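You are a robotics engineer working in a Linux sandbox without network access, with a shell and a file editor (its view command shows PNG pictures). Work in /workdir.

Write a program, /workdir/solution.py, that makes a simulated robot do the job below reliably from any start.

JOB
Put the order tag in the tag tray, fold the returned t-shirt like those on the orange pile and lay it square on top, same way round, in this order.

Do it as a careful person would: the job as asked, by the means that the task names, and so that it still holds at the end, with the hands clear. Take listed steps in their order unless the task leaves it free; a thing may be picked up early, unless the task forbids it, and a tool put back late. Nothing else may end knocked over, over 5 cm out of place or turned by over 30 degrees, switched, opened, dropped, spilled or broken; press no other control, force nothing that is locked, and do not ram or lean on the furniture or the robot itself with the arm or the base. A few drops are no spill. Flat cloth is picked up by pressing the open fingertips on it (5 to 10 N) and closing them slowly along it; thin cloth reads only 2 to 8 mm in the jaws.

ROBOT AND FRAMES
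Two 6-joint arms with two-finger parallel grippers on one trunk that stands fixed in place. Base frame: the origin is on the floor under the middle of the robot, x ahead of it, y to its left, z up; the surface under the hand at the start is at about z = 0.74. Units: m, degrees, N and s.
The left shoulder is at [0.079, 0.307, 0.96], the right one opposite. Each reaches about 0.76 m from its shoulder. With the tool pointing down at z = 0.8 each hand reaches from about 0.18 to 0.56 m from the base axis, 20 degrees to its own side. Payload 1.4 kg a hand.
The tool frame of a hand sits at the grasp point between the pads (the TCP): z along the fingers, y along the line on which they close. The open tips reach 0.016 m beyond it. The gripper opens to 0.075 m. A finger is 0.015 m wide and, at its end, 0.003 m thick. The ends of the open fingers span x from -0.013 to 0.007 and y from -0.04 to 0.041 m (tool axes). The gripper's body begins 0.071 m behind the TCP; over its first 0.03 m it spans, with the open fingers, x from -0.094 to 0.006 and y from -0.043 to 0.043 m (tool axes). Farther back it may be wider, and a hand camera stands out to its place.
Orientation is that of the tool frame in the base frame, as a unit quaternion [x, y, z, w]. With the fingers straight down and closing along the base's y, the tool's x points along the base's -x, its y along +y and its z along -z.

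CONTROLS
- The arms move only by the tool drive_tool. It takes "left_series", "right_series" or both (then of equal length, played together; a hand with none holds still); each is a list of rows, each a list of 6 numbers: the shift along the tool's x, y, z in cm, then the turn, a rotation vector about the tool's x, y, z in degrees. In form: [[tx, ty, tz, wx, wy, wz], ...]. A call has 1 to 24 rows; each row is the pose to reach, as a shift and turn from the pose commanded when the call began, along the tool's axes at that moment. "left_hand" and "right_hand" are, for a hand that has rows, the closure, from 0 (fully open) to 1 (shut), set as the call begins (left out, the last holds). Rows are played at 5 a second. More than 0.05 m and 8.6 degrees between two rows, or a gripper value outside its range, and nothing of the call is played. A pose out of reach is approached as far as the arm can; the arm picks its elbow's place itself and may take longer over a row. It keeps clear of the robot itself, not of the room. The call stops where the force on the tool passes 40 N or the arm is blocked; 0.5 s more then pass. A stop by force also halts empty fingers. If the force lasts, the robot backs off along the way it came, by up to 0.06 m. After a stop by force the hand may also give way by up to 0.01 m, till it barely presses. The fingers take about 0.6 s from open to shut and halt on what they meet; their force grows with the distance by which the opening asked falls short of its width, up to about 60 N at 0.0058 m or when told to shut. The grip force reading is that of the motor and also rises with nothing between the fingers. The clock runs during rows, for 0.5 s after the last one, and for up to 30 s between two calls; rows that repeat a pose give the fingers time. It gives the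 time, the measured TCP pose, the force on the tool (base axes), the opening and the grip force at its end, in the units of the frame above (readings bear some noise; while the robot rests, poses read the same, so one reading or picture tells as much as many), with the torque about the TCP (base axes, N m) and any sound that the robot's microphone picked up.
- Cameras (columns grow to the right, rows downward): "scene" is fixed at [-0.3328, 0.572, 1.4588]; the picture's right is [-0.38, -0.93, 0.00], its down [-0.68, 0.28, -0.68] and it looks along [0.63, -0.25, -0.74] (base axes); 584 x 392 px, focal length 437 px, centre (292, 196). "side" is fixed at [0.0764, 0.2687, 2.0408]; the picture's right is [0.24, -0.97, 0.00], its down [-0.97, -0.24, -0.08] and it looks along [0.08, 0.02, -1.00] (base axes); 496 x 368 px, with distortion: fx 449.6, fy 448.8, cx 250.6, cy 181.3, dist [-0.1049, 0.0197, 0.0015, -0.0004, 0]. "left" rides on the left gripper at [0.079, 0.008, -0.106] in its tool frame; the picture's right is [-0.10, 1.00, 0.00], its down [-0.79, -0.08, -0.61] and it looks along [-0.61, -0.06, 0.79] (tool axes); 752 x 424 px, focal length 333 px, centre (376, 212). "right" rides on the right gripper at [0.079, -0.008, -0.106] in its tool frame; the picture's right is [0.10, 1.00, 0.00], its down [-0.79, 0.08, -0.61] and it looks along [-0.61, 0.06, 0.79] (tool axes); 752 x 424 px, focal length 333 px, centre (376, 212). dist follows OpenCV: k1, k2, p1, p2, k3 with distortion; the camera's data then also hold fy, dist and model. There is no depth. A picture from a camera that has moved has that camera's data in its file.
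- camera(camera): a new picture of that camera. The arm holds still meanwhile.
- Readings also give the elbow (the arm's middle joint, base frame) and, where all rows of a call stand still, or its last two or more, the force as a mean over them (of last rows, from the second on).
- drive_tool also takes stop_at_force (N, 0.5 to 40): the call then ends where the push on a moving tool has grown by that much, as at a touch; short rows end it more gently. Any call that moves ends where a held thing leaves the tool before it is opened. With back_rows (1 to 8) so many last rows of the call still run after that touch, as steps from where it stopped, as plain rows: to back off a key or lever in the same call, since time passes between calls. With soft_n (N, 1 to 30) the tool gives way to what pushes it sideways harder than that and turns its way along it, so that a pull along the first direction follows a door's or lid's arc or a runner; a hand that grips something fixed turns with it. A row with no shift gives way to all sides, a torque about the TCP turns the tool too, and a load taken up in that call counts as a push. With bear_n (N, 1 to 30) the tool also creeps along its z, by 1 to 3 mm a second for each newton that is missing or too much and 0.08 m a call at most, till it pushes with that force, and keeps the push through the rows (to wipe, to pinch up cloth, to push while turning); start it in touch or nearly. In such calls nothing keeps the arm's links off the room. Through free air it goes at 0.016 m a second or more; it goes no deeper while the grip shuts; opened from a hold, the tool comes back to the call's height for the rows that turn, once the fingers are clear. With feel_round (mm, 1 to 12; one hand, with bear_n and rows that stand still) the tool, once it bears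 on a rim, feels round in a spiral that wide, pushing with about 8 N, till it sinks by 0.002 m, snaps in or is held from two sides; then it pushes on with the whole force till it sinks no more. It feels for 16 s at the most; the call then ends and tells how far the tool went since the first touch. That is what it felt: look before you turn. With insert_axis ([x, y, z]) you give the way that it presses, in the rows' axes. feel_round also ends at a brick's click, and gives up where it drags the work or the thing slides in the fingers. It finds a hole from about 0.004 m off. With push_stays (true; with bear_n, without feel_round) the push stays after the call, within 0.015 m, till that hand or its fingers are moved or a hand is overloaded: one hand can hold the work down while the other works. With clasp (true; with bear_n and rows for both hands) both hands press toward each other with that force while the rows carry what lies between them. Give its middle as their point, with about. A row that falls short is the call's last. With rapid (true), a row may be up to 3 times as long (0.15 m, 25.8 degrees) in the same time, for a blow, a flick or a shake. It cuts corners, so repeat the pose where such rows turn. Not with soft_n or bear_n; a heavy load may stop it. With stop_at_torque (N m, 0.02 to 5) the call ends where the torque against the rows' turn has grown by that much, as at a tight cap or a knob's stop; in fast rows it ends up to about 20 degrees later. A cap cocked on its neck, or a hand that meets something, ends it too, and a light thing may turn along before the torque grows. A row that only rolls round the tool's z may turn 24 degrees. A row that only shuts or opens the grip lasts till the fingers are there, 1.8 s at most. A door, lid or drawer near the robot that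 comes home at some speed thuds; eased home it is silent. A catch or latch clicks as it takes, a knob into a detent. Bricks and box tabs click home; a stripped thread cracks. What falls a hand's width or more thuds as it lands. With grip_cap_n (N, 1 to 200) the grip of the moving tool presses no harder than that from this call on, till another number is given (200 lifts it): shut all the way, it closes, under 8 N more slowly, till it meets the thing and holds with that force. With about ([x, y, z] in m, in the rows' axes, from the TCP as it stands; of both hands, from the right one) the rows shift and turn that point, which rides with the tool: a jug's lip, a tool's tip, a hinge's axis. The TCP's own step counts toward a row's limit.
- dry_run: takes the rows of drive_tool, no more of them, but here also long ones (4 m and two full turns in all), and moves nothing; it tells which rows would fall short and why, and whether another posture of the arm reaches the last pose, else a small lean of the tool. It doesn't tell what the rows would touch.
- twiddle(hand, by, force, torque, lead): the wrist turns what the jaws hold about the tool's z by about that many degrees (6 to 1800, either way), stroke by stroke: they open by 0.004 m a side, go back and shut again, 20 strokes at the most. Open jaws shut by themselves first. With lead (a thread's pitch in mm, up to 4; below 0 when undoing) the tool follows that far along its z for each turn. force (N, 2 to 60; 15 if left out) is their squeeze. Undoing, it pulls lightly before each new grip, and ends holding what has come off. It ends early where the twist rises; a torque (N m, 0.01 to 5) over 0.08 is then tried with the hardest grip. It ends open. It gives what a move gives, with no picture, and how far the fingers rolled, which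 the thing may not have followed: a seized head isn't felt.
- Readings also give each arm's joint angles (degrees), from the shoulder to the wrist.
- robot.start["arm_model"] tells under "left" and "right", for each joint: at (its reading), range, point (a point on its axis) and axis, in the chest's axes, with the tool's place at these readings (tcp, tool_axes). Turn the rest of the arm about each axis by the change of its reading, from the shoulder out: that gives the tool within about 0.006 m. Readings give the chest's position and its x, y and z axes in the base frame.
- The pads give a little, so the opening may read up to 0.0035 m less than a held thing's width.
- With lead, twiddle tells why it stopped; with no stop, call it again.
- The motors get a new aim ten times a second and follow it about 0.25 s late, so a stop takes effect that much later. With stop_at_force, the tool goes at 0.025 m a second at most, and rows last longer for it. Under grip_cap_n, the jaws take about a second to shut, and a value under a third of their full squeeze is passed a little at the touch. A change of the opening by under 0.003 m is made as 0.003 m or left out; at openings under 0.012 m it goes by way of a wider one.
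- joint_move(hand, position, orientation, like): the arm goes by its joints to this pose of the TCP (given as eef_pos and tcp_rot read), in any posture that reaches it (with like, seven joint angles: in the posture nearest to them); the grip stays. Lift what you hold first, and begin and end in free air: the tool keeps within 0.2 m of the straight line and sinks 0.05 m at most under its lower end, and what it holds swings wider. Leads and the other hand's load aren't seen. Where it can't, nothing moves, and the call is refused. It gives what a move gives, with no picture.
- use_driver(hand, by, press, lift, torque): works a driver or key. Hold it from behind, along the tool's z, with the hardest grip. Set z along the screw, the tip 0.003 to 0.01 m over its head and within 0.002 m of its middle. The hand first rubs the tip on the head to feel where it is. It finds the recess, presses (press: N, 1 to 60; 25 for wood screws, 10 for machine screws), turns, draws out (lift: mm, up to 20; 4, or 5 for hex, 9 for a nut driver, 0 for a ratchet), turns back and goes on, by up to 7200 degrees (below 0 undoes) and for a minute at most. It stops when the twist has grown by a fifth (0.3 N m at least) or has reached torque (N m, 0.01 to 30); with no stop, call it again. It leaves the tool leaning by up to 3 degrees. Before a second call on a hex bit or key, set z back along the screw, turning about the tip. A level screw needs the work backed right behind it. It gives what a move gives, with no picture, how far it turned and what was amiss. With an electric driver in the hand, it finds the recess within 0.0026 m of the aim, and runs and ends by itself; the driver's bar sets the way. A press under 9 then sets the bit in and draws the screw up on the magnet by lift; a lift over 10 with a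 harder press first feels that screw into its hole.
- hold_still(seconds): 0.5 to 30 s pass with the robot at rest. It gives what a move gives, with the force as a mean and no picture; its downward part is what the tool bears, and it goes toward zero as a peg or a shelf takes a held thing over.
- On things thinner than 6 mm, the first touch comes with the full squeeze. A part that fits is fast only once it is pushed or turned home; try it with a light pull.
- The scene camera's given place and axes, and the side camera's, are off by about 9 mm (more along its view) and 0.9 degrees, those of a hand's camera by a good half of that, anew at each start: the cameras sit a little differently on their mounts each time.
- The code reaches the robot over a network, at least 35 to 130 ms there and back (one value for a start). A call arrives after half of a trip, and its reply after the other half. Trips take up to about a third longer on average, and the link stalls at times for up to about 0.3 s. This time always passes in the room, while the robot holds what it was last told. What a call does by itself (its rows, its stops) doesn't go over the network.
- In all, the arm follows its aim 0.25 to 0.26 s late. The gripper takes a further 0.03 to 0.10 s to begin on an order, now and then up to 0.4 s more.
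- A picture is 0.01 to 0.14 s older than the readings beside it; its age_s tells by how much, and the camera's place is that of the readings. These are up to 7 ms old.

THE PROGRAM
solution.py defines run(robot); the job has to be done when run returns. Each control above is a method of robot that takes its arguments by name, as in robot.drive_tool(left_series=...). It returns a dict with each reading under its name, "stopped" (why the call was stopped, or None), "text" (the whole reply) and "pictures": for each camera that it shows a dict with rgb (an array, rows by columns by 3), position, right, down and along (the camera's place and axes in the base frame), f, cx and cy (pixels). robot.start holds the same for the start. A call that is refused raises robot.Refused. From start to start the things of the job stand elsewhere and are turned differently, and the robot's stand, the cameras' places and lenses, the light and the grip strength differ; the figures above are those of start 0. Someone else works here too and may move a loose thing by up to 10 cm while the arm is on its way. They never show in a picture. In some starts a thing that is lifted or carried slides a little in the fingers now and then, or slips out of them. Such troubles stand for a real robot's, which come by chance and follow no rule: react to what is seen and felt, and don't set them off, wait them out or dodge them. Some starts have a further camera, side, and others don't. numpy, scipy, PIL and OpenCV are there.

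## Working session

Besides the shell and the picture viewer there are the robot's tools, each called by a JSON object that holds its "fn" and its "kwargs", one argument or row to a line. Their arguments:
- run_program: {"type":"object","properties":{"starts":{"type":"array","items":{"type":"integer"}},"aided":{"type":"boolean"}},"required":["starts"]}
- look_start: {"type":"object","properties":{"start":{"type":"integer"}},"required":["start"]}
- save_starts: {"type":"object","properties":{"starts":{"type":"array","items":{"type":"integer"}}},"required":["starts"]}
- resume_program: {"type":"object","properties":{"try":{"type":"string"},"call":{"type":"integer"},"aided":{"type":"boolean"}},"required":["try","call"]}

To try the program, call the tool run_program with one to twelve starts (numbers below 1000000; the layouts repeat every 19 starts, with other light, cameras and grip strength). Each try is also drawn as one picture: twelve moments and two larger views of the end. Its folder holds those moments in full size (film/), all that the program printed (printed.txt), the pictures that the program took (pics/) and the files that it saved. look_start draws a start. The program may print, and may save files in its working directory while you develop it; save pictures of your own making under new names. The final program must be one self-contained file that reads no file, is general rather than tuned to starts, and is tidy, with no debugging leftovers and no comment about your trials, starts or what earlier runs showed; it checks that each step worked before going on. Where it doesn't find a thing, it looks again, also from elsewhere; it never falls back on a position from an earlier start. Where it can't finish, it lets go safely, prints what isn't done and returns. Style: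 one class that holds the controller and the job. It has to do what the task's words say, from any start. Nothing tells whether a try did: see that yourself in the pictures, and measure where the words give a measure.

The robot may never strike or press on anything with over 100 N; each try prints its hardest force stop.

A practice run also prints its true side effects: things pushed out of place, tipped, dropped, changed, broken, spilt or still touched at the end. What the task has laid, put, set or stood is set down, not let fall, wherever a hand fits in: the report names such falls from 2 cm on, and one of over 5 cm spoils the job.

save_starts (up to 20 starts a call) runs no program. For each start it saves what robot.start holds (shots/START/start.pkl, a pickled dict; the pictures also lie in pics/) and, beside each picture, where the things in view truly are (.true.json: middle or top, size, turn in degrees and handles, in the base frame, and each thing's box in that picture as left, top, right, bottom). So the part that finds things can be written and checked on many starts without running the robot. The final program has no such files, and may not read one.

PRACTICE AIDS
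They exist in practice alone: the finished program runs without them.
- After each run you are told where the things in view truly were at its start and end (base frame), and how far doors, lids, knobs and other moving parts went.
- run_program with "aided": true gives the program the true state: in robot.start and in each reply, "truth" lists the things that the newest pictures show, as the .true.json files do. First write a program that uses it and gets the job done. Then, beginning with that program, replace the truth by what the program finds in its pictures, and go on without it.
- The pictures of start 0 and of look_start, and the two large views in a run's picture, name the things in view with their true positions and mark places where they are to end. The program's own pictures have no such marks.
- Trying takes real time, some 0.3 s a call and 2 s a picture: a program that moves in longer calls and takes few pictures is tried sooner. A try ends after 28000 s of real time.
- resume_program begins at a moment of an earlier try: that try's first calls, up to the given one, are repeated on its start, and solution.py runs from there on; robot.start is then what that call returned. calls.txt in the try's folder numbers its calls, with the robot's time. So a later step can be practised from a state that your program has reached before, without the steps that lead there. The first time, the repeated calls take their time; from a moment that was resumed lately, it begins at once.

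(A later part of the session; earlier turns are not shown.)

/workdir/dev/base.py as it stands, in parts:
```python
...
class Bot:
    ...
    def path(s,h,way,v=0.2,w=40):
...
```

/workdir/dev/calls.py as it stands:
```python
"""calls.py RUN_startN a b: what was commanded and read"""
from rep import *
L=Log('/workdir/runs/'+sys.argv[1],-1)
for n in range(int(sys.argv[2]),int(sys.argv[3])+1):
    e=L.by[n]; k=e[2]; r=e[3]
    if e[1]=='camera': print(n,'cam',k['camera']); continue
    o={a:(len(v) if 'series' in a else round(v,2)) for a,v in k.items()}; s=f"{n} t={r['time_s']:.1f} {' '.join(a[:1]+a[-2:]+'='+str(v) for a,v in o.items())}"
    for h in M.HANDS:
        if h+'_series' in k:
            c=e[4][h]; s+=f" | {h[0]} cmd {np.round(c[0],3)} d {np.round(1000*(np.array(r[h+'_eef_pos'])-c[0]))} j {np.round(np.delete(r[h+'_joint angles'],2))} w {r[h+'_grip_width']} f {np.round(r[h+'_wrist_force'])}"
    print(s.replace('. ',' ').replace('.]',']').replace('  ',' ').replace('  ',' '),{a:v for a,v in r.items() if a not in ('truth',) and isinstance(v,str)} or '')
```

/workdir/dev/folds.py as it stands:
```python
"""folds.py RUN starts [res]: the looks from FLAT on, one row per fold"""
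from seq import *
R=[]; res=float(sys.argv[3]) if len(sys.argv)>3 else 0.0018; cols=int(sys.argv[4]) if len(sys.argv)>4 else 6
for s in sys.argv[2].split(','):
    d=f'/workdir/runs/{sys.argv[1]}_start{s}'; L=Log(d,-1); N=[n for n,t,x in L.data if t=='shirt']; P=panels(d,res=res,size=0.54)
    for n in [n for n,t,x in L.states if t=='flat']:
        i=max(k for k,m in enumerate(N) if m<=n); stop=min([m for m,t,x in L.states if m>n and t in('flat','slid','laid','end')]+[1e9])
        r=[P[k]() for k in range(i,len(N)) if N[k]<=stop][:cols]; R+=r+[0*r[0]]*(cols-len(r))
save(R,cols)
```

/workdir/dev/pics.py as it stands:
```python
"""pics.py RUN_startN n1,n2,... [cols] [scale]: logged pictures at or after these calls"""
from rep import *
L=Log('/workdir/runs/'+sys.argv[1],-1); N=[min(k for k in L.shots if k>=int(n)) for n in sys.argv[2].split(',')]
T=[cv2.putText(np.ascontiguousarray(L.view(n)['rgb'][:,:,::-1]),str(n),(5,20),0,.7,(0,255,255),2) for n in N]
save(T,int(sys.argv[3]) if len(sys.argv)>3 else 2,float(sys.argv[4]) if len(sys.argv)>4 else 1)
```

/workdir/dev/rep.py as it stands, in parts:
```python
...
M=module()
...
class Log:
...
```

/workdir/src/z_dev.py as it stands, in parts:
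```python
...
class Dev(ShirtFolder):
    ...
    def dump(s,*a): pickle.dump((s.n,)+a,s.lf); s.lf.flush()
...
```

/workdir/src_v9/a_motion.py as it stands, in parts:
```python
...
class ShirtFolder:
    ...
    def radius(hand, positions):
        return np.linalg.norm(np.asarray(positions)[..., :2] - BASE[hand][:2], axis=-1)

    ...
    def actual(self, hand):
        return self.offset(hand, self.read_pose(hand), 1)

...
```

```bash
cd /workdir/dev; export OMP_NUM_THREADS=1; python calls.py 037_start57 114 141 | cut -c1-170; python calls.py 037_start64 110 119 | cut -c1-170; python pics.py 037_start57 120,122,129,131 2 0.8
```

```text
114 cam side
115 t=139.9 rid=1 res=9 rnd=1.0 | r cmd [ 0.634 -0.124 0.858] d [-1 1 1] j [ 4 66 45 43 55 83] w 0.0 f [ 0 -0 1] {'stops so far': '1, the hardest at 40 N'}
116 t=141.3 res=4 | r cmd [ 0.634 -0.124 0.783] d [ 0 -2 0] j [ 4 74 47 34 55 83] w 0.0 f [-4 1 1] {'stops so far': '1, the hardest at 40 N'}
117 t=142.2 res=1 | r cmd [ 0.634 -0.122 0.768] d [ 1 -2 1] j [ 4 76 47 32 55 83] w 0.0 f [ 2 -1 -0] {'stops so far': '1, the hardest at 40 N'}
118 t=144.6 res=9 | r cmd [ 0.595 -0.011 0.766] d [ 2 -4 -1] j [16 70 62 16 60 95] w 0.0 f [ 3 -0 0] {'stops so far': '1, the hardest at 40 N'}
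119 t=146.2 res=5 | r cmd [ 0.6 -0.041 0.866] d [ 1 -2 -4] j [14 59 60 31 59 93] w 0.0 f [-0 0 -2] {'stops so far': '1, the hardest at 40 N'}
120 t=148.7 rid=1 les=9 lnd=1.0 | l cmd [0.409 0.096 1.055] d [-4 -1 4] j [28 25 56 80 88 20] w 0.0 f [-2 0 -2] {'stops so far': '1, the hardest at 40 N'}
121 cam left
122 t=150.3 rid=1 les=5 lnd=1.0 | l cmd [0.457 0.228 1.054] d [-2 3 -0] j [ 12 25 56 80 90 -15] w 0.0 f [ 1 -0 1] {'stops so far': '1, the hardest at 40 N'}
123 cam left
124 t=153.2 rid=1 les=10 lnd=1.0 | l cmd [0.668 0.23 0.848] d [-0 1 -1] j [-4 58 63 22 66 79] w 0.0 f [-1 1 1] {'stops so far': '1, the hardest at 40 N'}
125 t=154.6 les=4 | l cmd [0.667 0.23 0.774] d [ 1 -1 2] j [-3 66 65 12 66 79] w 0.0 f [-1 -0 1] {'stops so far': '1, the hardest at 40 N'}
126 t=155.6 les=2 | l cmd [0.666 0.231 0.757] d [ 1 -2 2] j [-3 68 65 10 66 79] w 0.0 f [-1 -0 1] {'stops so far': '1, the hardest at 40 N'}
127 t=156.8 les=9 | l cmd [0.64 0.118 0.757] d [31 98 5] j [-2 68 66 7 68 81] w 0.0031 f [-1 1 1] {'stopped': 'stopped in row 4 (left hand): the force on the tool passed 
128 t=158.4 les=5 | l cmd [0.674 0.246 0.862] d [-1 1 -5] j [-5 59 61 24 66 78] w 0.0 f [ 4 0 -0] {'stops so far': '2, the hardest at 40 N'}
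129 t=161.1 rid=1 les=10 lnd=1.0 | l cmd [0.385 0.059 1.055] d [ 0 -2 4] j [34 29 49 85 88 20] w 0.0 f [ 3 -2 1] {'stops so far': '2, the hardest at 40 N'}
130 cam left
131 t=162.8 rid=1 les=5 lnd=1.0 | l cmd [0.446 0.184 1.054] d [0 2 1] j [ 18 28 51 84 89 -16] w 0.0 f [ 0 -1 -1] {'stops so far': '2, the hardest at 40 N'}
132 cam left
133 t=166.1 rid=1 les=12 lnd=1.0 | l cmd [0.668 0.229 0.848] d [0 0 1] j [-3 59 62 23 66 79] w 0.0 f [-3 -0 1] {'stops so far': '2, the hardest at 40 N'}
134 t=167.5 les=4 | l cmd [0.667 0.229 0.774] d [-1 1 -0] j [-4 66 65 12 66 79] w 0.0 f [-1 0 -0] {'stops so far': '2, the hardest at 40 N'}
135 t=168.3 les=1 | l cmd [0.668 0.228 0.759] d [-2 1 0] j [-3 69 64 11 66 79] w 0.0 f [-8 2 6] {'stops so far': '2, the hardest at 40 N'}
136 t=169.6 les=11 | l cmd [0.642 0.092 0.759] d [ 26 121 2] j [-2 68 66 9 68 81] w 0.0 f [1 0 0] {'stopped': 'stopped in row 4 (left hand): the force on the tool passed 
137 t=171.2 les=5 | l cmd [0.671 0.243 0.86 ] d [ 0 2 -3] j [-5 59 60 25 66 78] w 0.0 f [ 2 0 -1] {'stops so far': '3, the hardest at 40 N'}
138 t=173.8 rid=1 les=10 lnd=1.0 | l cmd [0.384 0.058 1.055] d [1 1 0] j [33 27 53 82 88 20] w 0.0 f [-1 1 -2] {'stops so far': '3, the hardest at 40 N'}
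139 cam left
140 t=175.5 rid=1 les=5 lnd=1.0 | l cmd [0.446 0.184 1.054] d [-0 1 -1] j [ 18 27 53 82 89 -16] w 0.0 f [ 3 -0 2] {'stops so far': '3, the hardest at 40 N'}
141 cam left
110 cam left
111 t=146.5 rid=1 les=13 lnd=1.0 | l cmd [0.615 0.253 0.862] d [1 2 2] j [-8 58 58 44 57 75] w 0.0 f [-1 -0 1] 
112 t=147.9 les=4 | l cmd [0.616 0.253 0.787] d [-0 1 2] j [-8 64 63 33 57 75] w 0.0 f [0 0 0] 
113 t=148.8 les=2 | l cmd [0.616 0.252 0.771] d [-1 1 1] j [-8 67 63 31 57 75] w 0.0 f [-2 -0 1] 
114 t=150.4 les=5 | l cmd [0.608 0.194 0.772] d [-2 2 -4] j [-2 63 71 23 59 82] w 0.0 f [ 1 1 -1] 
115 t=152.0 les=5 | l cmd [0.611 0.224 0.871] d [ 0 2 -4] j [-5 55 64 40 58 79] w 0.0 f [-0 -1 -1] 
116 t=154.6 rid=1 les=10 lnd=1.0 | l cmd [0.41 0.085 1.064] d [ 0 -1 -1] j [29 28 50 83 88 19] w 0.0 f [-1 -0 -2] 
117 cam left
118 t=156.3 rid=1 les=5 lnd=1.0 | l cmd [0.462 0.217 1.063] d [-0 -1 2] j [ 14 28 49 84 90 -17] w 0.0 f [-2 1 -2] 
119 cam left
```

View /workdir/tmp/m.png

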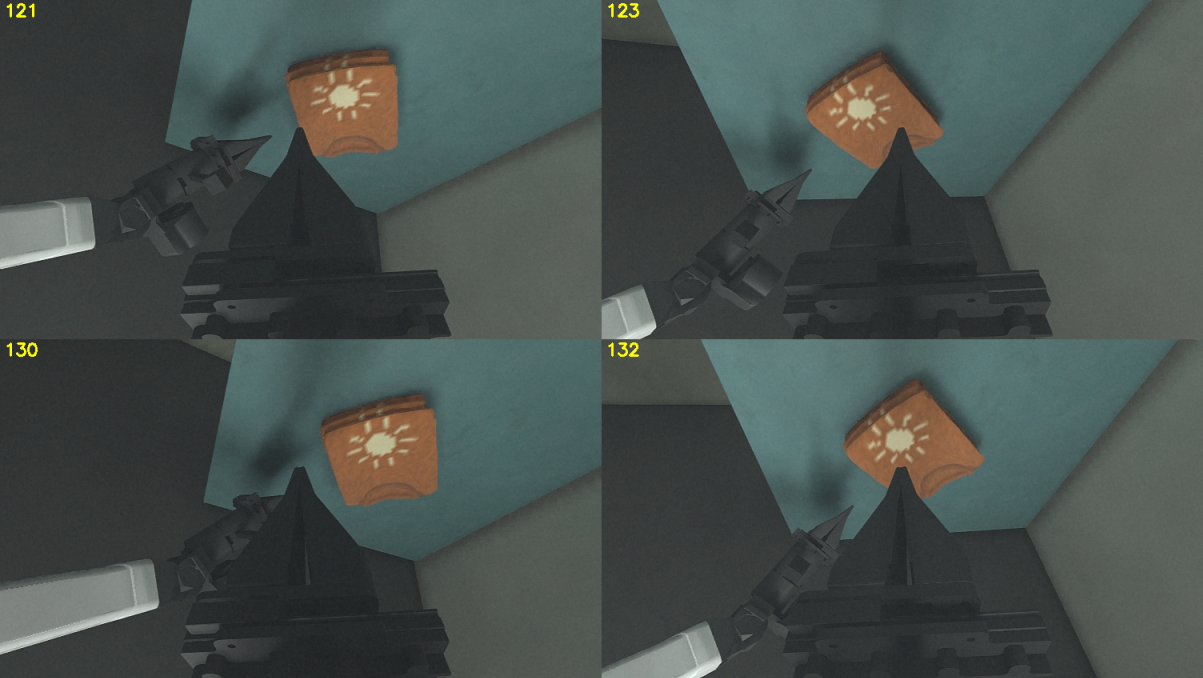

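```bash
cd /workdir/dev; export OMP_NUM_THREADS=1; python seq.py 037 63,61,62 "0,12" 0.0022 0.7
```

```text
(no output)
```

View /workdir/tmp/m.png

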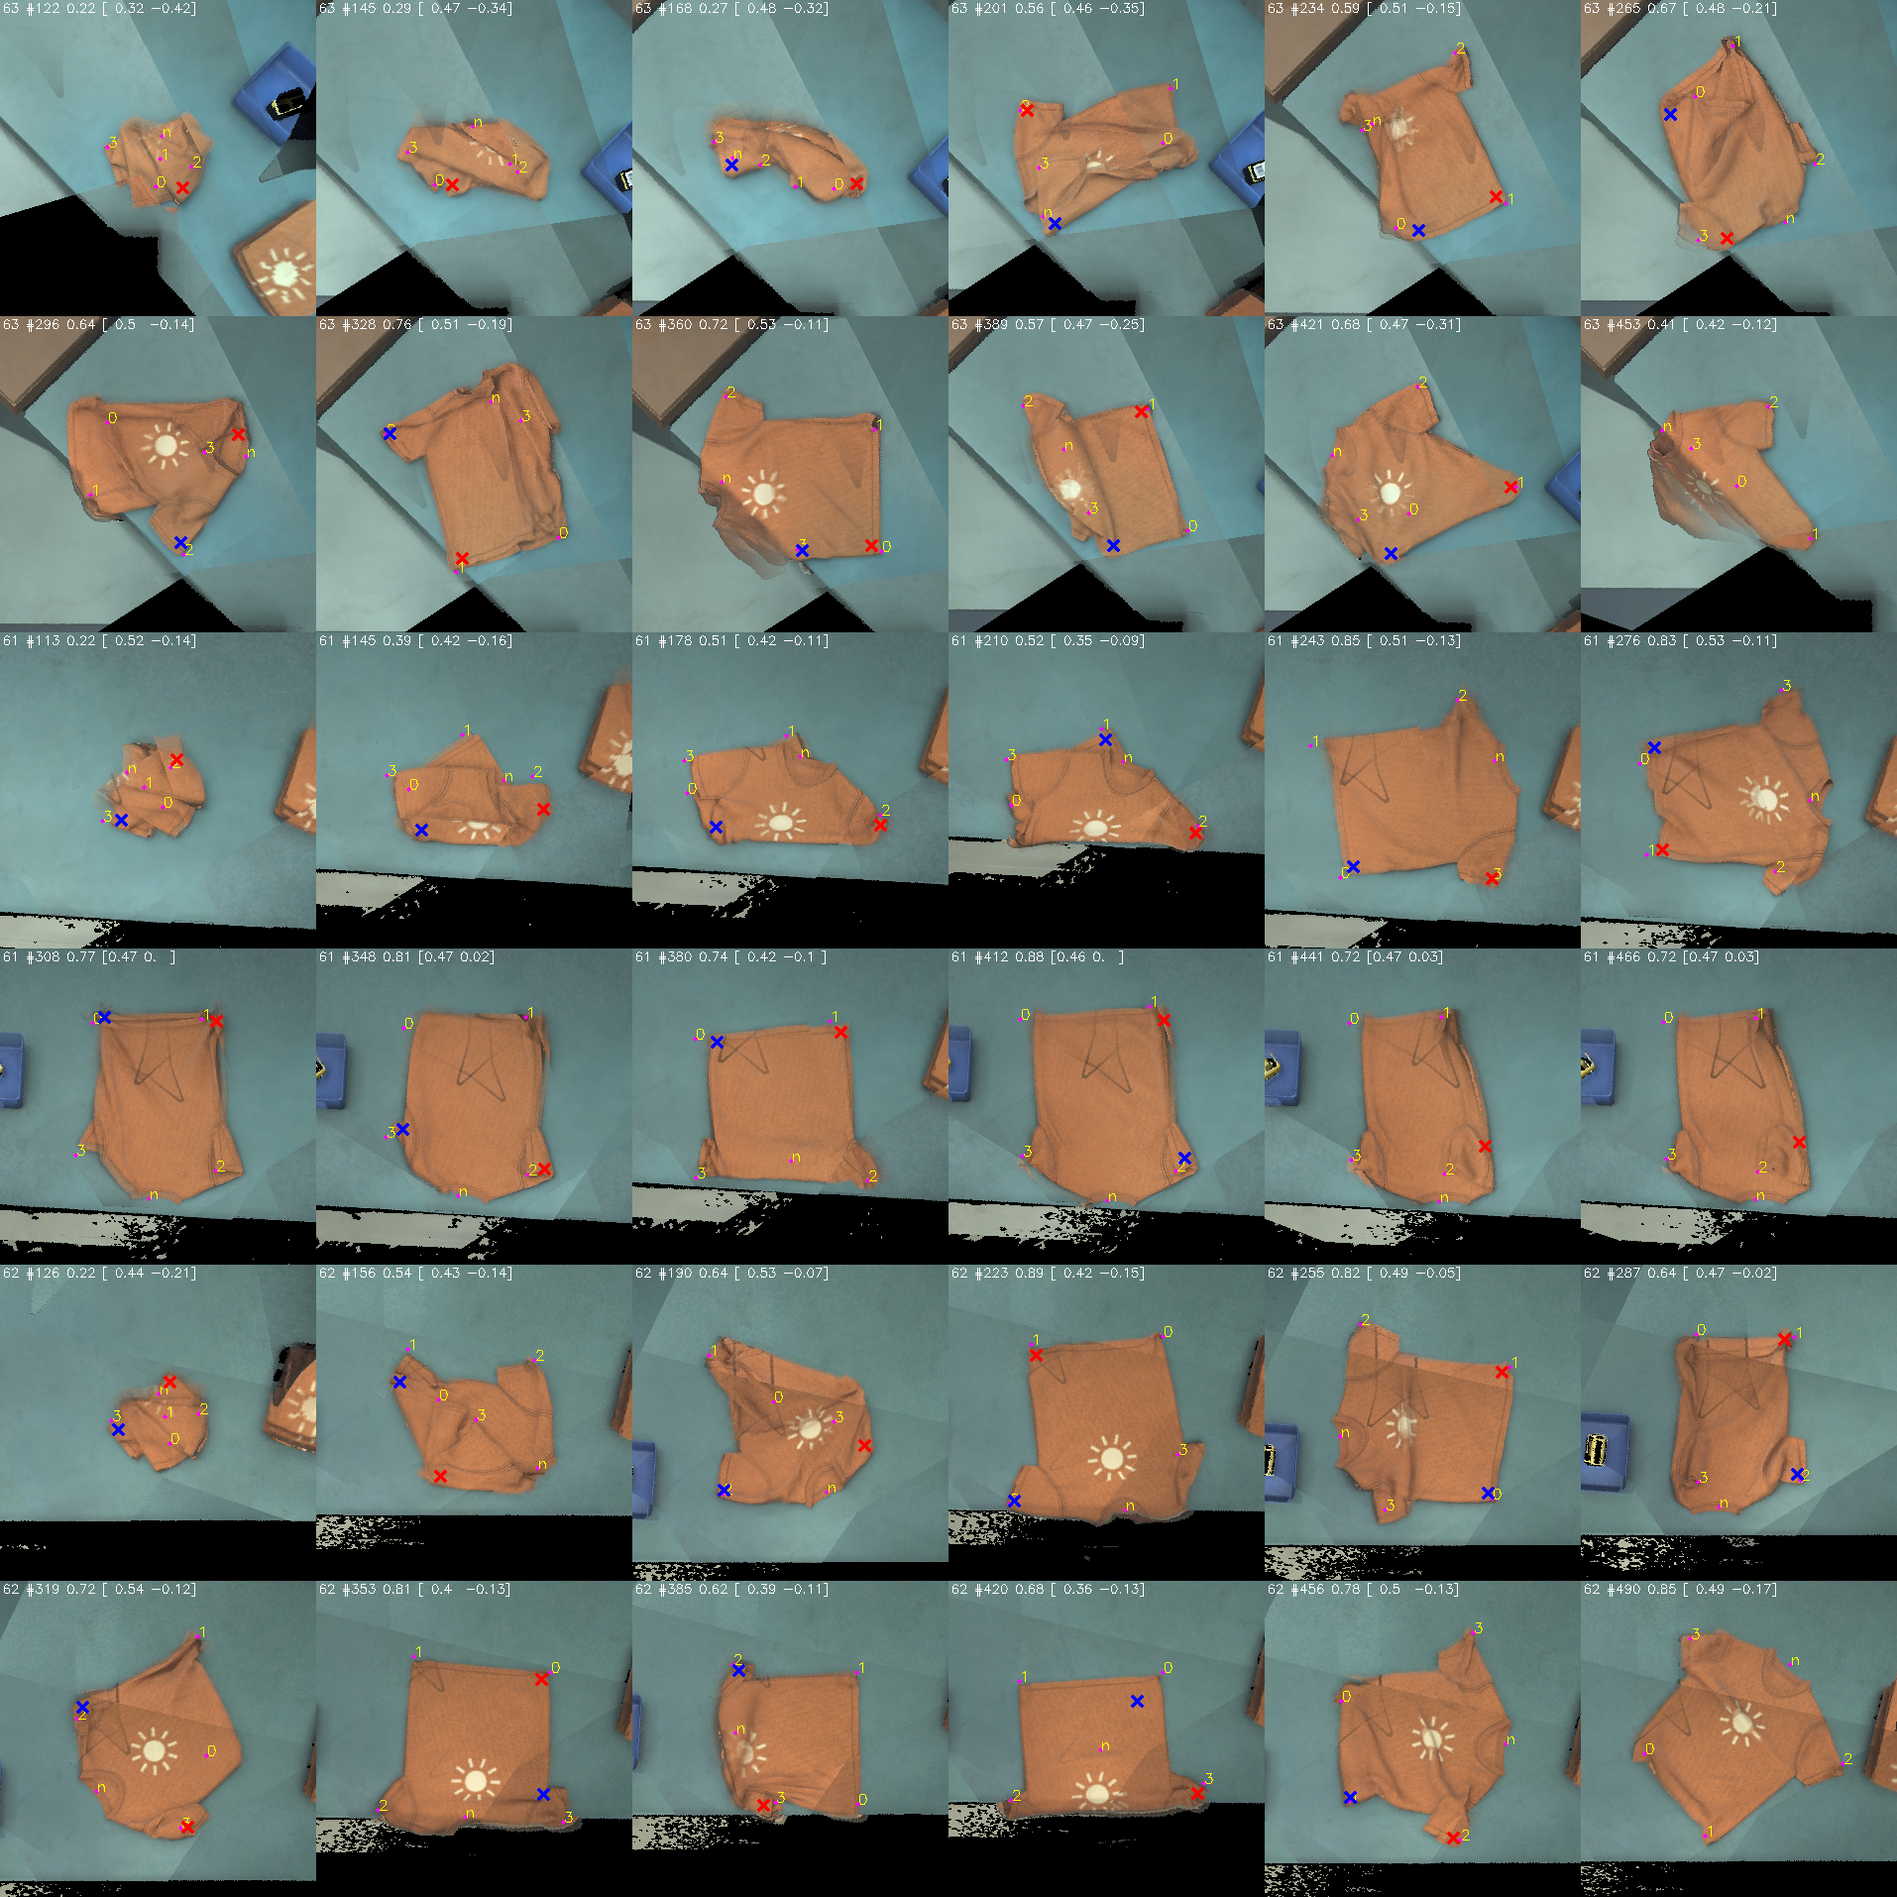

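```bash
cd /workdir/dev; export OMP_NUM_THREADS=1; python folds.py 037 61,64,59,66,75 0.0018 6; grep -h "pinch" ../runs/037_start{61,59,75}/trace.txt | sed 's/t=[0-9]*\/[0-9]* //; s/  */ /g' | awk -F'[][]' '($2>400 && $2<570) || ($2>240 && $2<400 && 0)' | head -70
```

```text
[423] pinch left [ 0.338 -0.165] shift [ 3. -23.] miss [2. 0. 3.] tilt 36 w 0.002
[423] pinch right [ 0.639 -0.131] shift [-11. -11.] miss [ 7. 6. -5.] tilt 36 w 0.002
[447] pinch right [ 0.377 -0.107] shift [0. 0.] miss [-2. 1. -0.] tilt 4 w 0.004
[472] pinch right [ 0.382 -0.107] shift [0. 1.] miss [-3. 1. 0.] tilt 12 w 0.004
[497] pinch right [ 0.385 -0.103] shift [-0. 0.] miss [-1. 1. -1.] tilt 4 w 0.004
[522] pinch right [ 0.387 -0.102] shift [0. 0.] miss [-3. 1. 0.] tilt 12 w 0.004
[547] pinch right [ 0.389 -0.102] shift [-1. 1.] miss [-2. 1. 0.] tilt 12 w 0.004
[419] pinch left [0.629 0.141] shift [-1. 2.] miss [-0. -2. -0.] tilt 36 w 0.002
[419] pinch right [0.346 0.186] shift [-2. -7.] miss [1. 3. 2.] tilt 36 w 0.002
[446] pinch left [0.266 0.072] shift [ 1. -0.] miss [-0. 10. 28.] tilt 28 w 0.038
[446] pinch right [ 0.278 -0.079] shift [ 0. -6.] miss [ 2. -6. 3.] tilt 36 w 0.002
[472] pinch left [0.275 0.075] shift [-4. 11.] miss [-4. 13. 27.] tilt 36 w 0.038
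[472] pinch right [ 0.283 -0.078] shift [ -1. -10.] miss [ 1. -6. 1.] tilt 28 w 0.002
[498] pinch left [0.276 0.074] shift [-4. 13.] miss [-3. 13. 29.] tilt 36 w 0.038
[498] pinch right [ 0.286 -0.078] shift [ -1. -11.] miss [-4. -7. 0.] tilt 28 w 0.002
[524] pinch left [0.279 0.074] shift [-4. 13.] miss [-4. 13. 28.] tilt 36 w 0.038
[524] pinch right [ 0.289 -0.078] shift [ -0. -12.] miss [ 0. -6. 0.] tilt 28 w 0.002
[548] pinch left [0.285 0.072] shift [-2. 8.] miss [2. 5. 2.] tilt 28 w 0.004
[548] pinch right [ 0.292 -0.079] shift [ -0. -13.] miss [-2. -7. 1.] tilt 36 w 0.002
[409] pinch left [0.325 0.067] shift [ 2. -1.] miss [-2. 10. 29.] tilt 36 w 0.038
[409] pinch right [ 0.332 -0.078] shift [-0. -3.] miss [ 2. -5. 3.] tilt 36 w 0.002
[435] pinch left [0.322 0.066] shift [ 3. 10.] miss [ 1. 14. 26.] tilt 36 w 0.038
[435] pinch right [ 0.332 -0.075] shift [ -1. -12.] miss [ -4. -12. 28.] tilt 36 w 0.038
[461] pinch left [0.325 0.067] shift [3. 8.] miss [ 0. 13. 27.] tilt 36 w 0.038
[461] pinch right [ 0.337 -0.077] shift [ -0. -10.] miss [ -0. -10. 29.] tilt 36 w 0.038
[487] pinch left [0.328 0.067] shift [3. 9.] miss [ 2. 12. 27.] tilt 36 w 0.038
[487] pinch right [ 0.338 -0.075] shift [ -1. -11.] miss [-2. -8. 1.] tilt 36 w 0.001
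[513] pinch left [0.332 0.067] shift [ 3. 10.] miss [-2. 15. 25.] tilt 36 w 0.038
[513] pinch right [ 0.342 -0.075] shift [ 0. -11.] miss [-5. -9. 1.] tilt 36 w 0.001
[558] pinch left [0.339 0.058] shift [-4. -0.] miss [-1. -4. 1.] tilt 28 w 0.004
[558] pinch right [ 0.382 -0.076] shift [-2. -2.] miss [-1. 2. 1.] tilt 4 w 0.004
```

View /workdir/tmp/m.png

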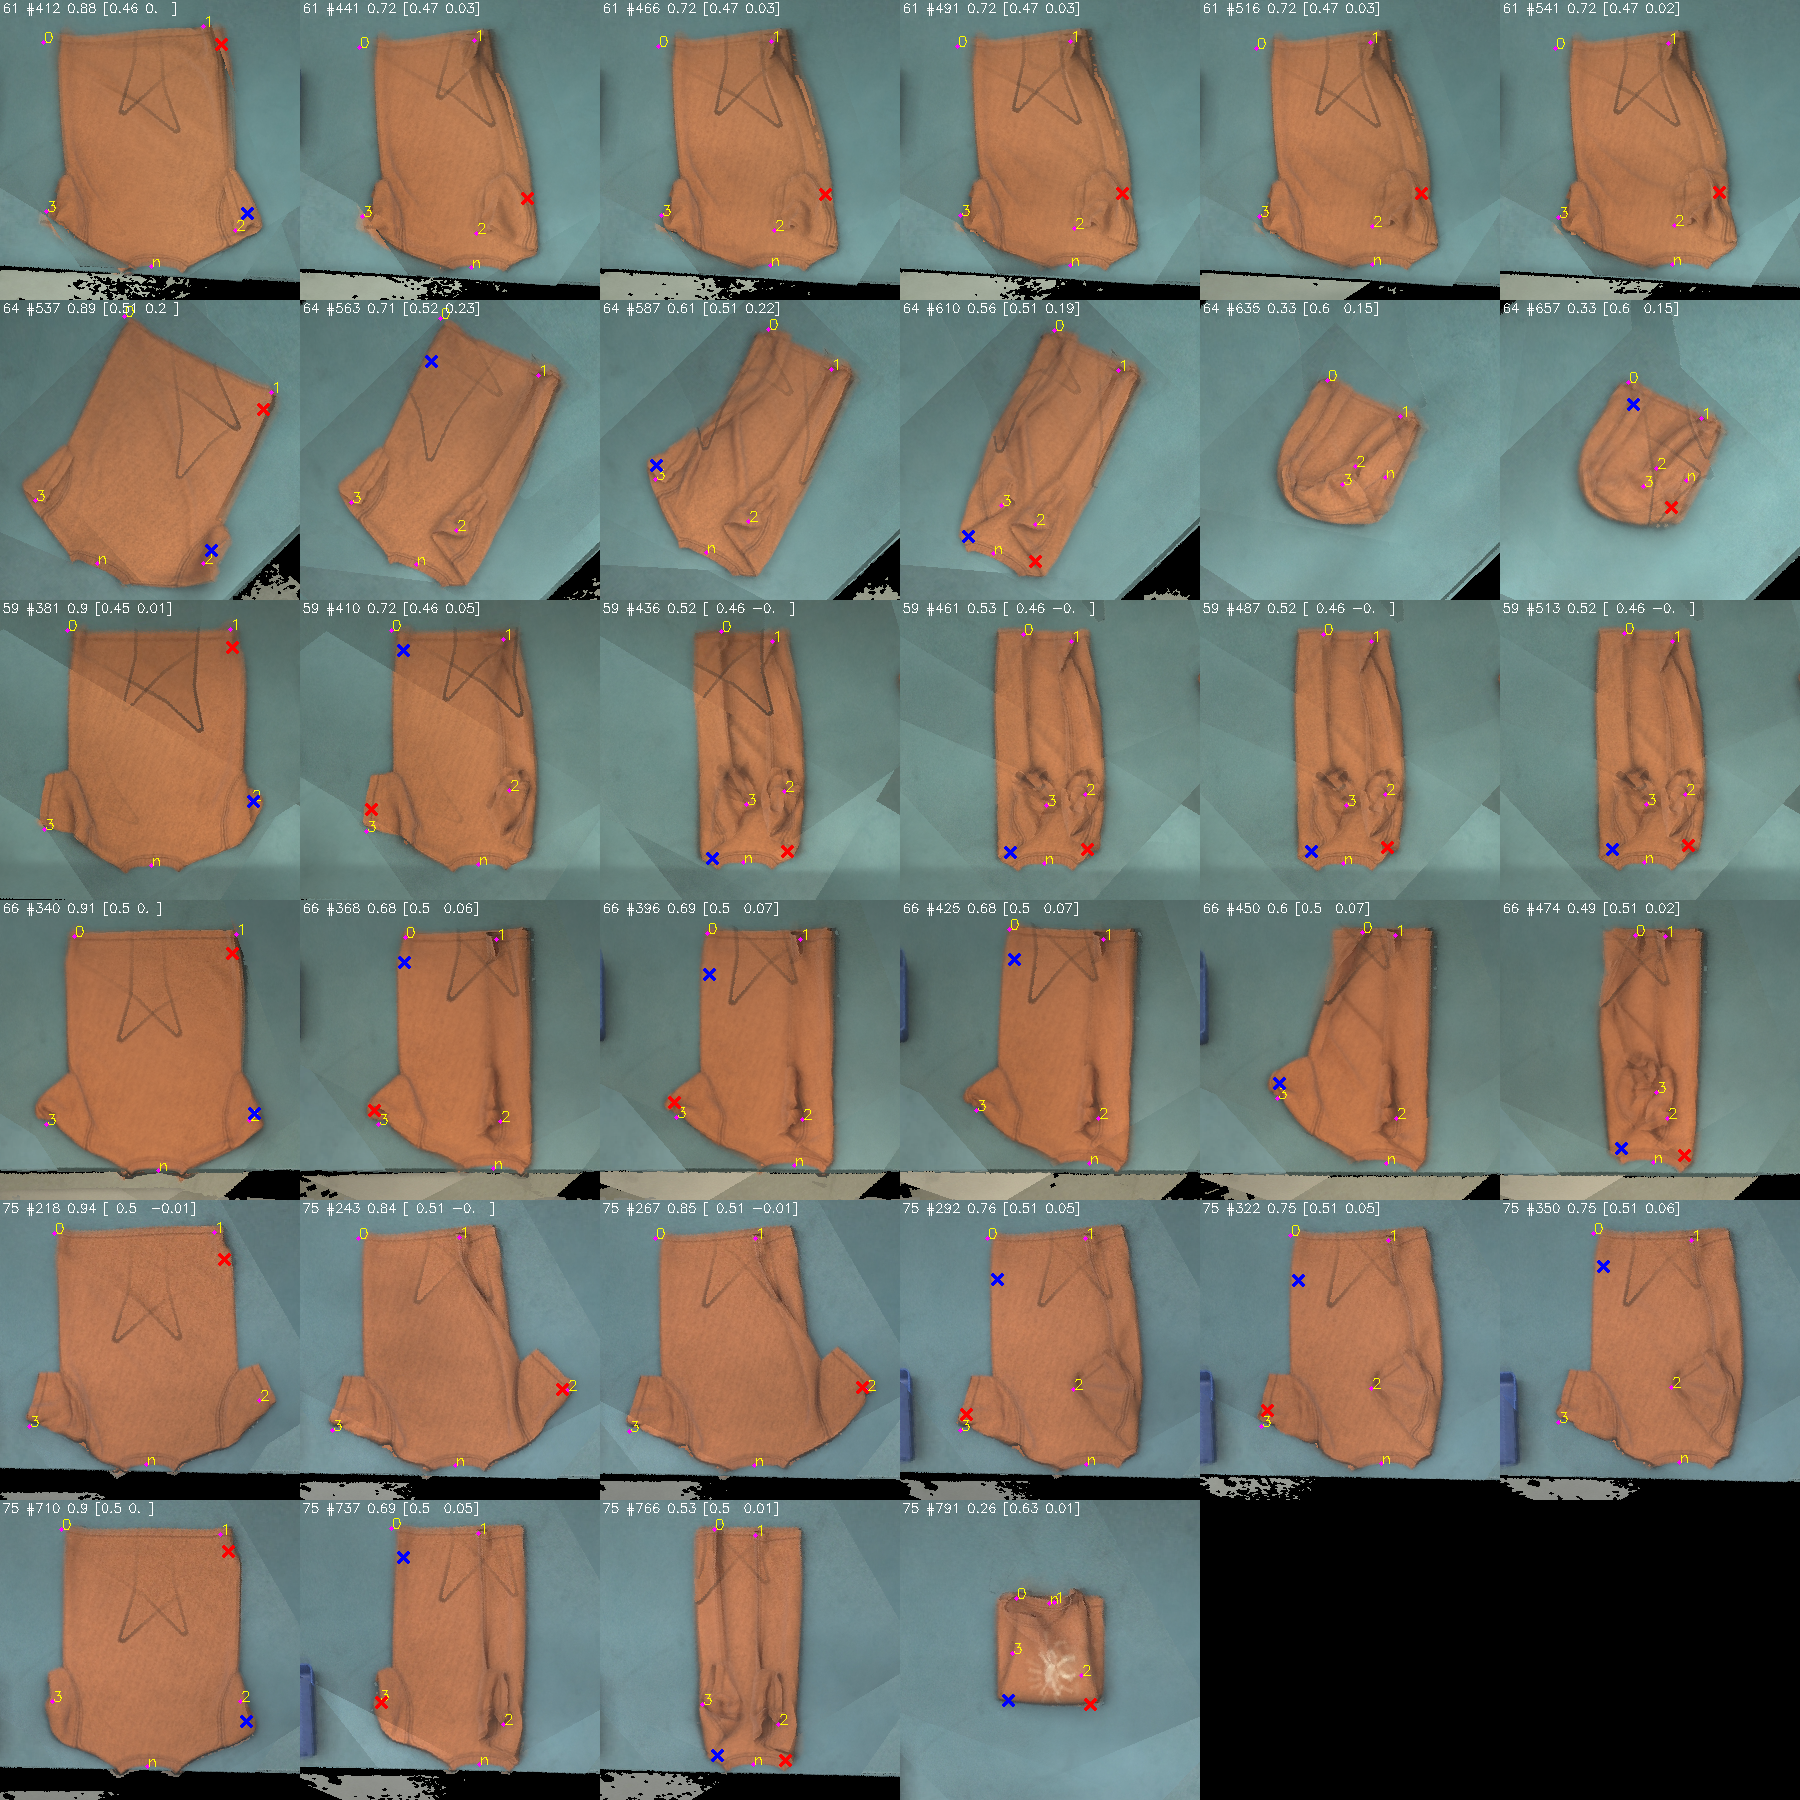

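```bash
cd /workdir/dev; export OMP_NUM_THREADS=1; cat > ../tmp/t63.py <<'E'
import sys; sys.path.insert(0,'/workdir/dev')
from rep import *
R=[]
for d in sorted(sum([glob.glob(f'/workdir/runs/{r}_start*') for r in sys.argv[1:]],[])):
    if d.endswith('037_start58'): continue
    L=Log(d,-1); b=L.b; N=sorted(L.by); flats=[n for n,t,x in L.states if t=='flat']; ends=[n for n,t,x in L.states if t in('packet','end')]
    for n in N:
        e=L.by[n]
        if e[1]!='drive_tool' or 'bear_n' not in e[2] or not(e[2].get('left_hand')==1 or e[2].get('right_hand')==1): continue
        if d.endswith('037_start66') and n>1000: continue
        prev=L.by[n-1][3]
        st=[(m,t) for m,t,x in L.states if m<n and t in('flat','strip','packet','slid','laid','fold_and_pile','put_tag_in_tray')]
        phase=st[-1][1] if st else '?'
        for h in M.HANDS:
            if h+'_series' not in e[2]: continue
            b.reading=e[3]; p,A=b.actual(h); tilt=np.degrees(np.arccos(-A[2,2])); fw=np.sign(-A[2,0])
            R.append((d[-11:],n,phase,h,prev[h+'_grip_width'],tilt*fw,e[3][h+'_grip_width'],prev[h+'_wrist_force'][2],e[3][h+'_wrist_force'][2],b.radius(h,p),(p+.015*A[:,2])[2]-.74,np.degrees(np.arcsin(A[2,1]))))
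pickle.dump(R,open('/workdir/tmp/pinches.pkl','wb'))
import collections
C=collections.defaultdict(lambda:[0,0])
for r in R:
    k=(round(r[4]/.01)*10,int(round(r[5]/8)*8)); C[k][0]+=1; C[k][1]+=r[6]<.0008
for o in sorted({k[0] for k in C}): print(o,{k[1]:f'{v[1]}/{v[0]}' for k,v in sorted(C.items()) if k[0]==o})
for r in R:
    if r[6]<.0008 and r[4]<.035: print(*[round(x,3) if isinstance(x,float) else x for x in r])
E
python ../tmp/t63.py 035 036 037
```

```text
30 {-24: '0/1', -16: '0/1', -8: '0/1', 0: '0/4', 8: '0/2', 16: '0/2', 24: '0/5', 32: '4/14', 40: '15/91'}
40 {-32: '0/4', -24: '0/12', -16: '0/12', -8: '2/128', 0: '0/17', 8: '6/25', 16: '12/35', 24: '5/32', 32: '3/41', 40: '9/96', 48: '1/1'}
50 {-32: '0/1', -24: '0/5', -16: '0/4', -8: '1/2', 0: '6/8', 8: '3/3', 16: '8/13', 24: '4/8', 32: '3/7', 40: '0/4'}
60 {-8: '1/1', 0: '4/4', 8: '6/6', 16: '5/5', 24: '4/4', 32: '0/1'}
036_start41 365 flat left 0.028 36.811 0.0 4.6 7.3 0.616 -0.003 -0.043
036_start48 492 packet right 0.035 36.002 0.0 9.3 8.4 0.301 -0.001 1.033
036_start51 276 strip left 0.035 36.572 0.0 6.6 9.8 0.288 0.005 0.506
036_start56 298 flat left 0.028 35.089 0.0 4.8 6.1 0.609 -0.005 -1.412
037_start59 444 strip left 0.03 28.198 0.0 8.6 11.9 0.307 0.003 0.828
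037_start59 470 packet left 0.03 34.127 0.0 7.9 10.7 0.292 0.002 -0.931
037_start59 496 packet left 0.03 34.292 0.0 12.8 3.6 0.294 0.002 -1.084
037_start59 522 packet left 0.03 36.021 0.0 8.0 10.2 0.294 0.002 -0.369
037_start66 377 flat left 0.028 36.963 0.0 4.9 6.5 0.611 -0.002 -0.502
037_start66 406 flat left 0.028 36.702 0.0 6.8 7.9 0.588 -0.002 -0.212
037_start75 302 flat left 0.028 36.86 0.0 7.3 8.5 0.585 -0.003 -0.008
037_start75 331 flat left 0.028 36.469 0.0 4.5 7.4 0.588 -0.004 -0.378
037_start75 407 strip left 0.03 36.16 0.0 6.1 9.5 0.353 0.002 0.413
037_start75 433 packet left 0.03 36.125 0.0 9.3 9.5 0.34 -0.001 -0.842
037_start75 433 packet right 0.03 36.246 0.0 4.0 1.3 0.338 0.002 0.46
037_start75 459 packet left 0.03 36.405 0.0 10.6 11.9 0.344 -0.001 -0.621
037_start75 459 packet right 0.03 36.081 0.0 5.5 9.6 0.343 0.001 0.063
037_start75 485 packet left 0.03 36.121 0.0 10.5 9.6 0.345 -0.001 -0.734
037_start75 511 packet left 0.03 36.298 0.0 11.7 5.1 0.349 -0.0 -0.602
```

```bash
cd /workdir/dev; export OMP_NUM_THREADS=1; python calls.py 037_start64 610 623 | cut -c1-260; python calls.py 037_start61 412 430 | cut -c1-260; grep "pinch" ../runs/037_start64/trace.txt | sed -n '13,22p'; ls ../runs/037_start64/film | head -20
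```

```text
610 cam side
611 t=951.4 rid=1 res=14 rnd=0.6 | r cmd [0.301 0.227 0.813] d [ 1 -0 3] j [65 52 74 14 89 1] w 0.03 f [0 0 1] 
612 t=953.0 rid=1 les=5 lnd=0.6 | l cmd [0.362 0.359 0.804] d [0 1 0] j [-27 32 113 43 73 57] w 0.03 f [-0 -1 1] 
613 cam left
614 cam right
615 t=954.2 les=2 res=2 | l cmd [0.356 0.366 0.768] d [ 0 -1 1] j [-29 37 114 37 73 56] w 0.03 f [ 1 -1 1] | r cmd [0.3 0.22 0.777] d [-0 0 3] j [65 54 79 8 89 0] w 0.03 f [-0 -1 2] 
616 t=955.0 les=1 res=1 | l cmd [0.356 0.367 0.757] d [ 1 -1 3] j [-29 39 114 36 72 56] w 0.03 f [-0 -1 4] | r cmd [0.3 0.22 0.765] d [0 0 4] j [65 55 80 6 89 0] w 0.03 f [-1 -0 3] 
617 t=956.2 b_n=6 les=3 res=3 | l cmd [0.356 0.367 0.757] d [ 1 -2 2] j [-29 39 114 35 72 56] w 0.03 f [ 0 -0 5] | r cmd [0.3 0.22 0.765] d [1 2 3] j [65 56 79 6 89 0] w 0.03 f [-2 -3 4] 
618 t=961.7 b_n=6 g_n=60 les=1 lnd=1.0 res=1 rnd=1.0 | l cmd [0.356 0.366 0.754] d [ 6 -3 5] j [-29 39 115 34 70 56] w 0.001 f [1 1 9] | r cmd [0.301 0.223 0.762] d [6 6 6] j [65 57 77 5 89 0] w 0.003 f [-2 -5 7] 
619 t=966.9 les=23 res=23 | l cmd [0.705 0.194 0.796] d [0 3 2] j [ 2 67 61 9 75 93] w 0.0005 f [1 0 0] | r cmd [0.639 0.06 0.795] d [-1 0 5] j [23 80 38 6 59 37] w 0.003 f [-5 -1 0] 
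620 t=968.3 les=1 lnd=0.73 res=1 rnd=0.73 | l cmd [0.705 0.194 0.796] d [0 2 2] j [ 2 67 61 9 75 93] w 0.0195 f [-2 -0 0] | r cmd [0.639 0.06 0.795] d [-1 1 5] j [23 80 38 6 59 37] w 0.02 f [-2 -1 0] 
621 t=969.3 les=2 res=2 | l cmd [0.728 0.183 0.796] d [-1 3 2] j [ 2 71 60 -4 74 95] w 0.0195 f [-4 1 2] | r cmd [0.664 0.045 0.794] d [ 1 -1 4] j [20 83 36 -2 58 36] w 0.02 f [-4 -1 1] 
622 t=970.4 les=2 res=2 | l cmd [0.728 0.183 0.866] d [ 0 1 -2] j [ 2 63 60 4 74 95] w 0.0195 f [ 2 -1 -1] | r cmd [0.663 0.045 0.864] d [-1 -1 -1] j [20 73 43 -1 57 37] w 0.02 f [-3 -1 0] 
623 t=971.3 les=1 lnd=1.0 res=1 rnd=1.0 | l cmd [0.728 0.183 0.865] d [-0 1 -2] j [ 2 63 60 4 74 95] w 0.0 f [ 4 1 -1] | r cmd [0.662 0.045 0.864] d [ 1 -0 4] j [20 73 42 -0 57 37] w 0.0 f [-3 -1 0] 
412 cam side
413 t=594.4 rid=1 les=13 lnd=0.63 | l cmd [ 0.353 -0.132 0.797] d [-1 -1 3] j [56 46 86 16 91 -1] w 0.0281 f [-0 -1 1] 
414 t=597.4 rid=1 res=12 rnd=0.63 | r cmd [ 0.635 -0.088 0.818] d [-1 -0 6] j [ 18 60 56 25 79 -15] w 0.0281 f [0 1 1] 
415 cam left
416 cam right
417 t=598.6 les=2 res=2 | l cmd [ 0.352 -0.146 0.761] d [-2 1 -0] j [57 52 84 12 92 -0] w 0.0281 f [-1 -0 0] | r cmd [ 0.616 -0.106 0.782] d [-1 -3 -1] j [ 17 58 70 14 78 -16] w 0.0281 f [ 4 1 -1] 
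418 t=599.4 les=1 res=1 | l cmd [ 0.354 -0.146 0.752] d [-2 0 1] j [57 54 83 12 91 -0] w 0.0281 f [-2 1 2] | r cmd [ 0.617 -0.104 0.774] d [-1 -3 1] j [ 17 59 70 13 78 -16] w 0.0281 f [-2 -1 1] 
419 t=600.6 b_n=6 les=3 res=3 | l cmd [ 0.354 -0.146 0.752] d [ 0 -3 -1] j [57 54 82 12 92 -0] w 0.0281 f [-2 4 6] | r cmd [ 0.617 -0.104 0.774] d [ 5 1 -3] j [ 17 61 67 14 78 -16] w 0.0281 f [-3 -1 -0] 
420 t=601.7 b_n=6 res=3 | r cmd [ 0.622 -0.1 0.766] d [4 0 1] j [ 17 62 65 14 78 -16] w 0.0281 f [-4 -1 2] 
421 t=602.9 b_n=6 res=3 | r cmd [ 0.626 -0.097 0.76 ] d [ 4 -0 5] j [ 17 63 64 14 78 -16] w 0.0281 f [-4 -1 3] 
422 t=604.1 b_n=6 res=3 | r cmd [ 0.627 -0.096 0.758] d [ 4 -0 7] j [ 17 64 63 14 78 -16] w 0.0281 f [-5 -3 5] 
423 t=609.7 b_n=6 g_n=60 les=1 lnd=1.0 res=1 rnd=1.0 | l cmd [ 0.356 -0.149 0.747] d [ 4 -5 4] j [57 55 80 11 92 -0] w 0.0025 f [-2 3 7] | r cmd [ 0.628 -0.095 0.756] d [3 2 7] j [ 18 64 62 15 77 -16] w 0.0025 f [-5 -1 8] 
424 t=612.6 les=11 res=11 | l cmd [ 0.346 -0.016 0.763] d [ 2 -0 4] j [ 37 36 127 -26 63 7] w 0.0023 f [-1 1 1] | r cmd [0.611 0 0.784] d [-0 -5 5] j [ 38 69 57 9 125 -17] w 0.0025 f [-4 -3 1] {'right hand out of reach, approached as far as the arm can': 'row 
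425 t=614.0 les=1 lnd=0.73 res=1 rnd=0.73 | l cmd [ 0.346 -0.016 0.763] d [3 0 3] j [ 37 36 127 -26 63 7] w 0.0203 f [-1 1 0] | r cmd [0.611 0 0.784] d [-0 -4 5] j [ 38 69 56 9 125 -17] w 0.0196 f [ 2 2 -1] 
426 t=614.8 les=2 res=2 | l cmd [0.343 0.013 0.763] d [ 2 -13 0] j [ 35 35 129 -25 62 7] w 0.0203 f [ 1 -1 -1] | r cmd [0.607 0.029 0.785] d [ 4 -29 5] j [ 38 69 57 8 125 -20] w 0.0196 f [3 1 1] {'right hand out of reach, approached as far as the arm can': 'ro
427 t=615.7 les=2 res=2 | l cmd [0.342 0.013 0.832] d [ -2 -15 -0] j [ 35 22 128 -10 62 7] w 0.0203 f [ 0 -0 -2] | r cmd [ 0.61 -0.001 0.86 ] d [-0 0 -4] j [ 38 62 55 16 125 -20] w 0.0196 f [-1 -1 -1] 
428 t=616.7 les=1 lnd=1.0 res=1 rnd=1.0 | l cmd [0.342 0.01 0.832] d [ -1 -11 1] j [ 35 22 128 -10 61 7] w 0.0 f [-0 -0 -1] | r cmd [ 0.609 -0.001 0.86 ] d [-0 -0 -2] j [ 38 62 55 16 125 -20] w 0.0 f [-0 -0 -1] 
429 t=620.1 rid=1 res=14 | r cmd [ 0.246 -0.459 1.041] d [-5 -1 3] j [-42 -2 91 84 89 -2] w 0.0 f [ 2 -1 2] 
430 t=622.0 rid=1 les=6 lnd=1.0 | l cmd [0.209 0.154 1.037] d [ -2 -11 2] j [48 -9 99 82 92 1] w 0.0 f [ 2 0 -0] 
[546] t=873/2599 pinch left [0.331 0.094] shift [-13.  -6.] miss [-0.  3.  4.] tilt 4 w 0.004
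[546] t=873/2599 pinch right [ 0.579 -0.007] shift [ 5. -4.] miss [2. 4. 0.] tilt 36 w 0.002
[570] t=901/2705 pinch left [0.668 0.268] shift [ 2. -1.] miss [ 2. -1.  6.] tilt 36 w 0.002
[593] t=927/2780 pinch left [0.479 0.388] shift [-4. -0.] miss [-3. -1.  4.] tilt 4 w 0.004
[618] t=962/2901 pinch left [0.353 0.347] shift [-7.  1.] miss [6. 2. 5.] tilt 20 w 0.001
[618] t=962/2901 pinch right [0.303 0.214] shift [3. 3.] miss [ 3. -1.  5.] tilt 36 w 0.003
[666] t=1025/3079 pinch left [0.674 0.188] shift [-4.  2.] miss [5. 2. 6.] tilt 36 w 0.004
[666] t=1025/3079 pinch right [0.488 0.114] shift [0. 1.] miss [0. 7. 3.] tilt 36 w 0.006
[698] t=1077/3360 pinch left [0.381 0.427] shift [-1. -2.] miss [-2. -3.  3.] tilt 4 w 0.004
[698] t=1077/3360 pinch right [0.285 0.184] shift [ 1. -6.] miss [ 2.  4. 10.] tilt 12 w 0.004
00_0s.png
01_46s.png
02_109s.png
03_183s.png
04_326s.png
05_497s.png
06_667s.png
07_782s.png
08_892s.png
09_1008s.png
10_1180s.png
11_1319s.png
```

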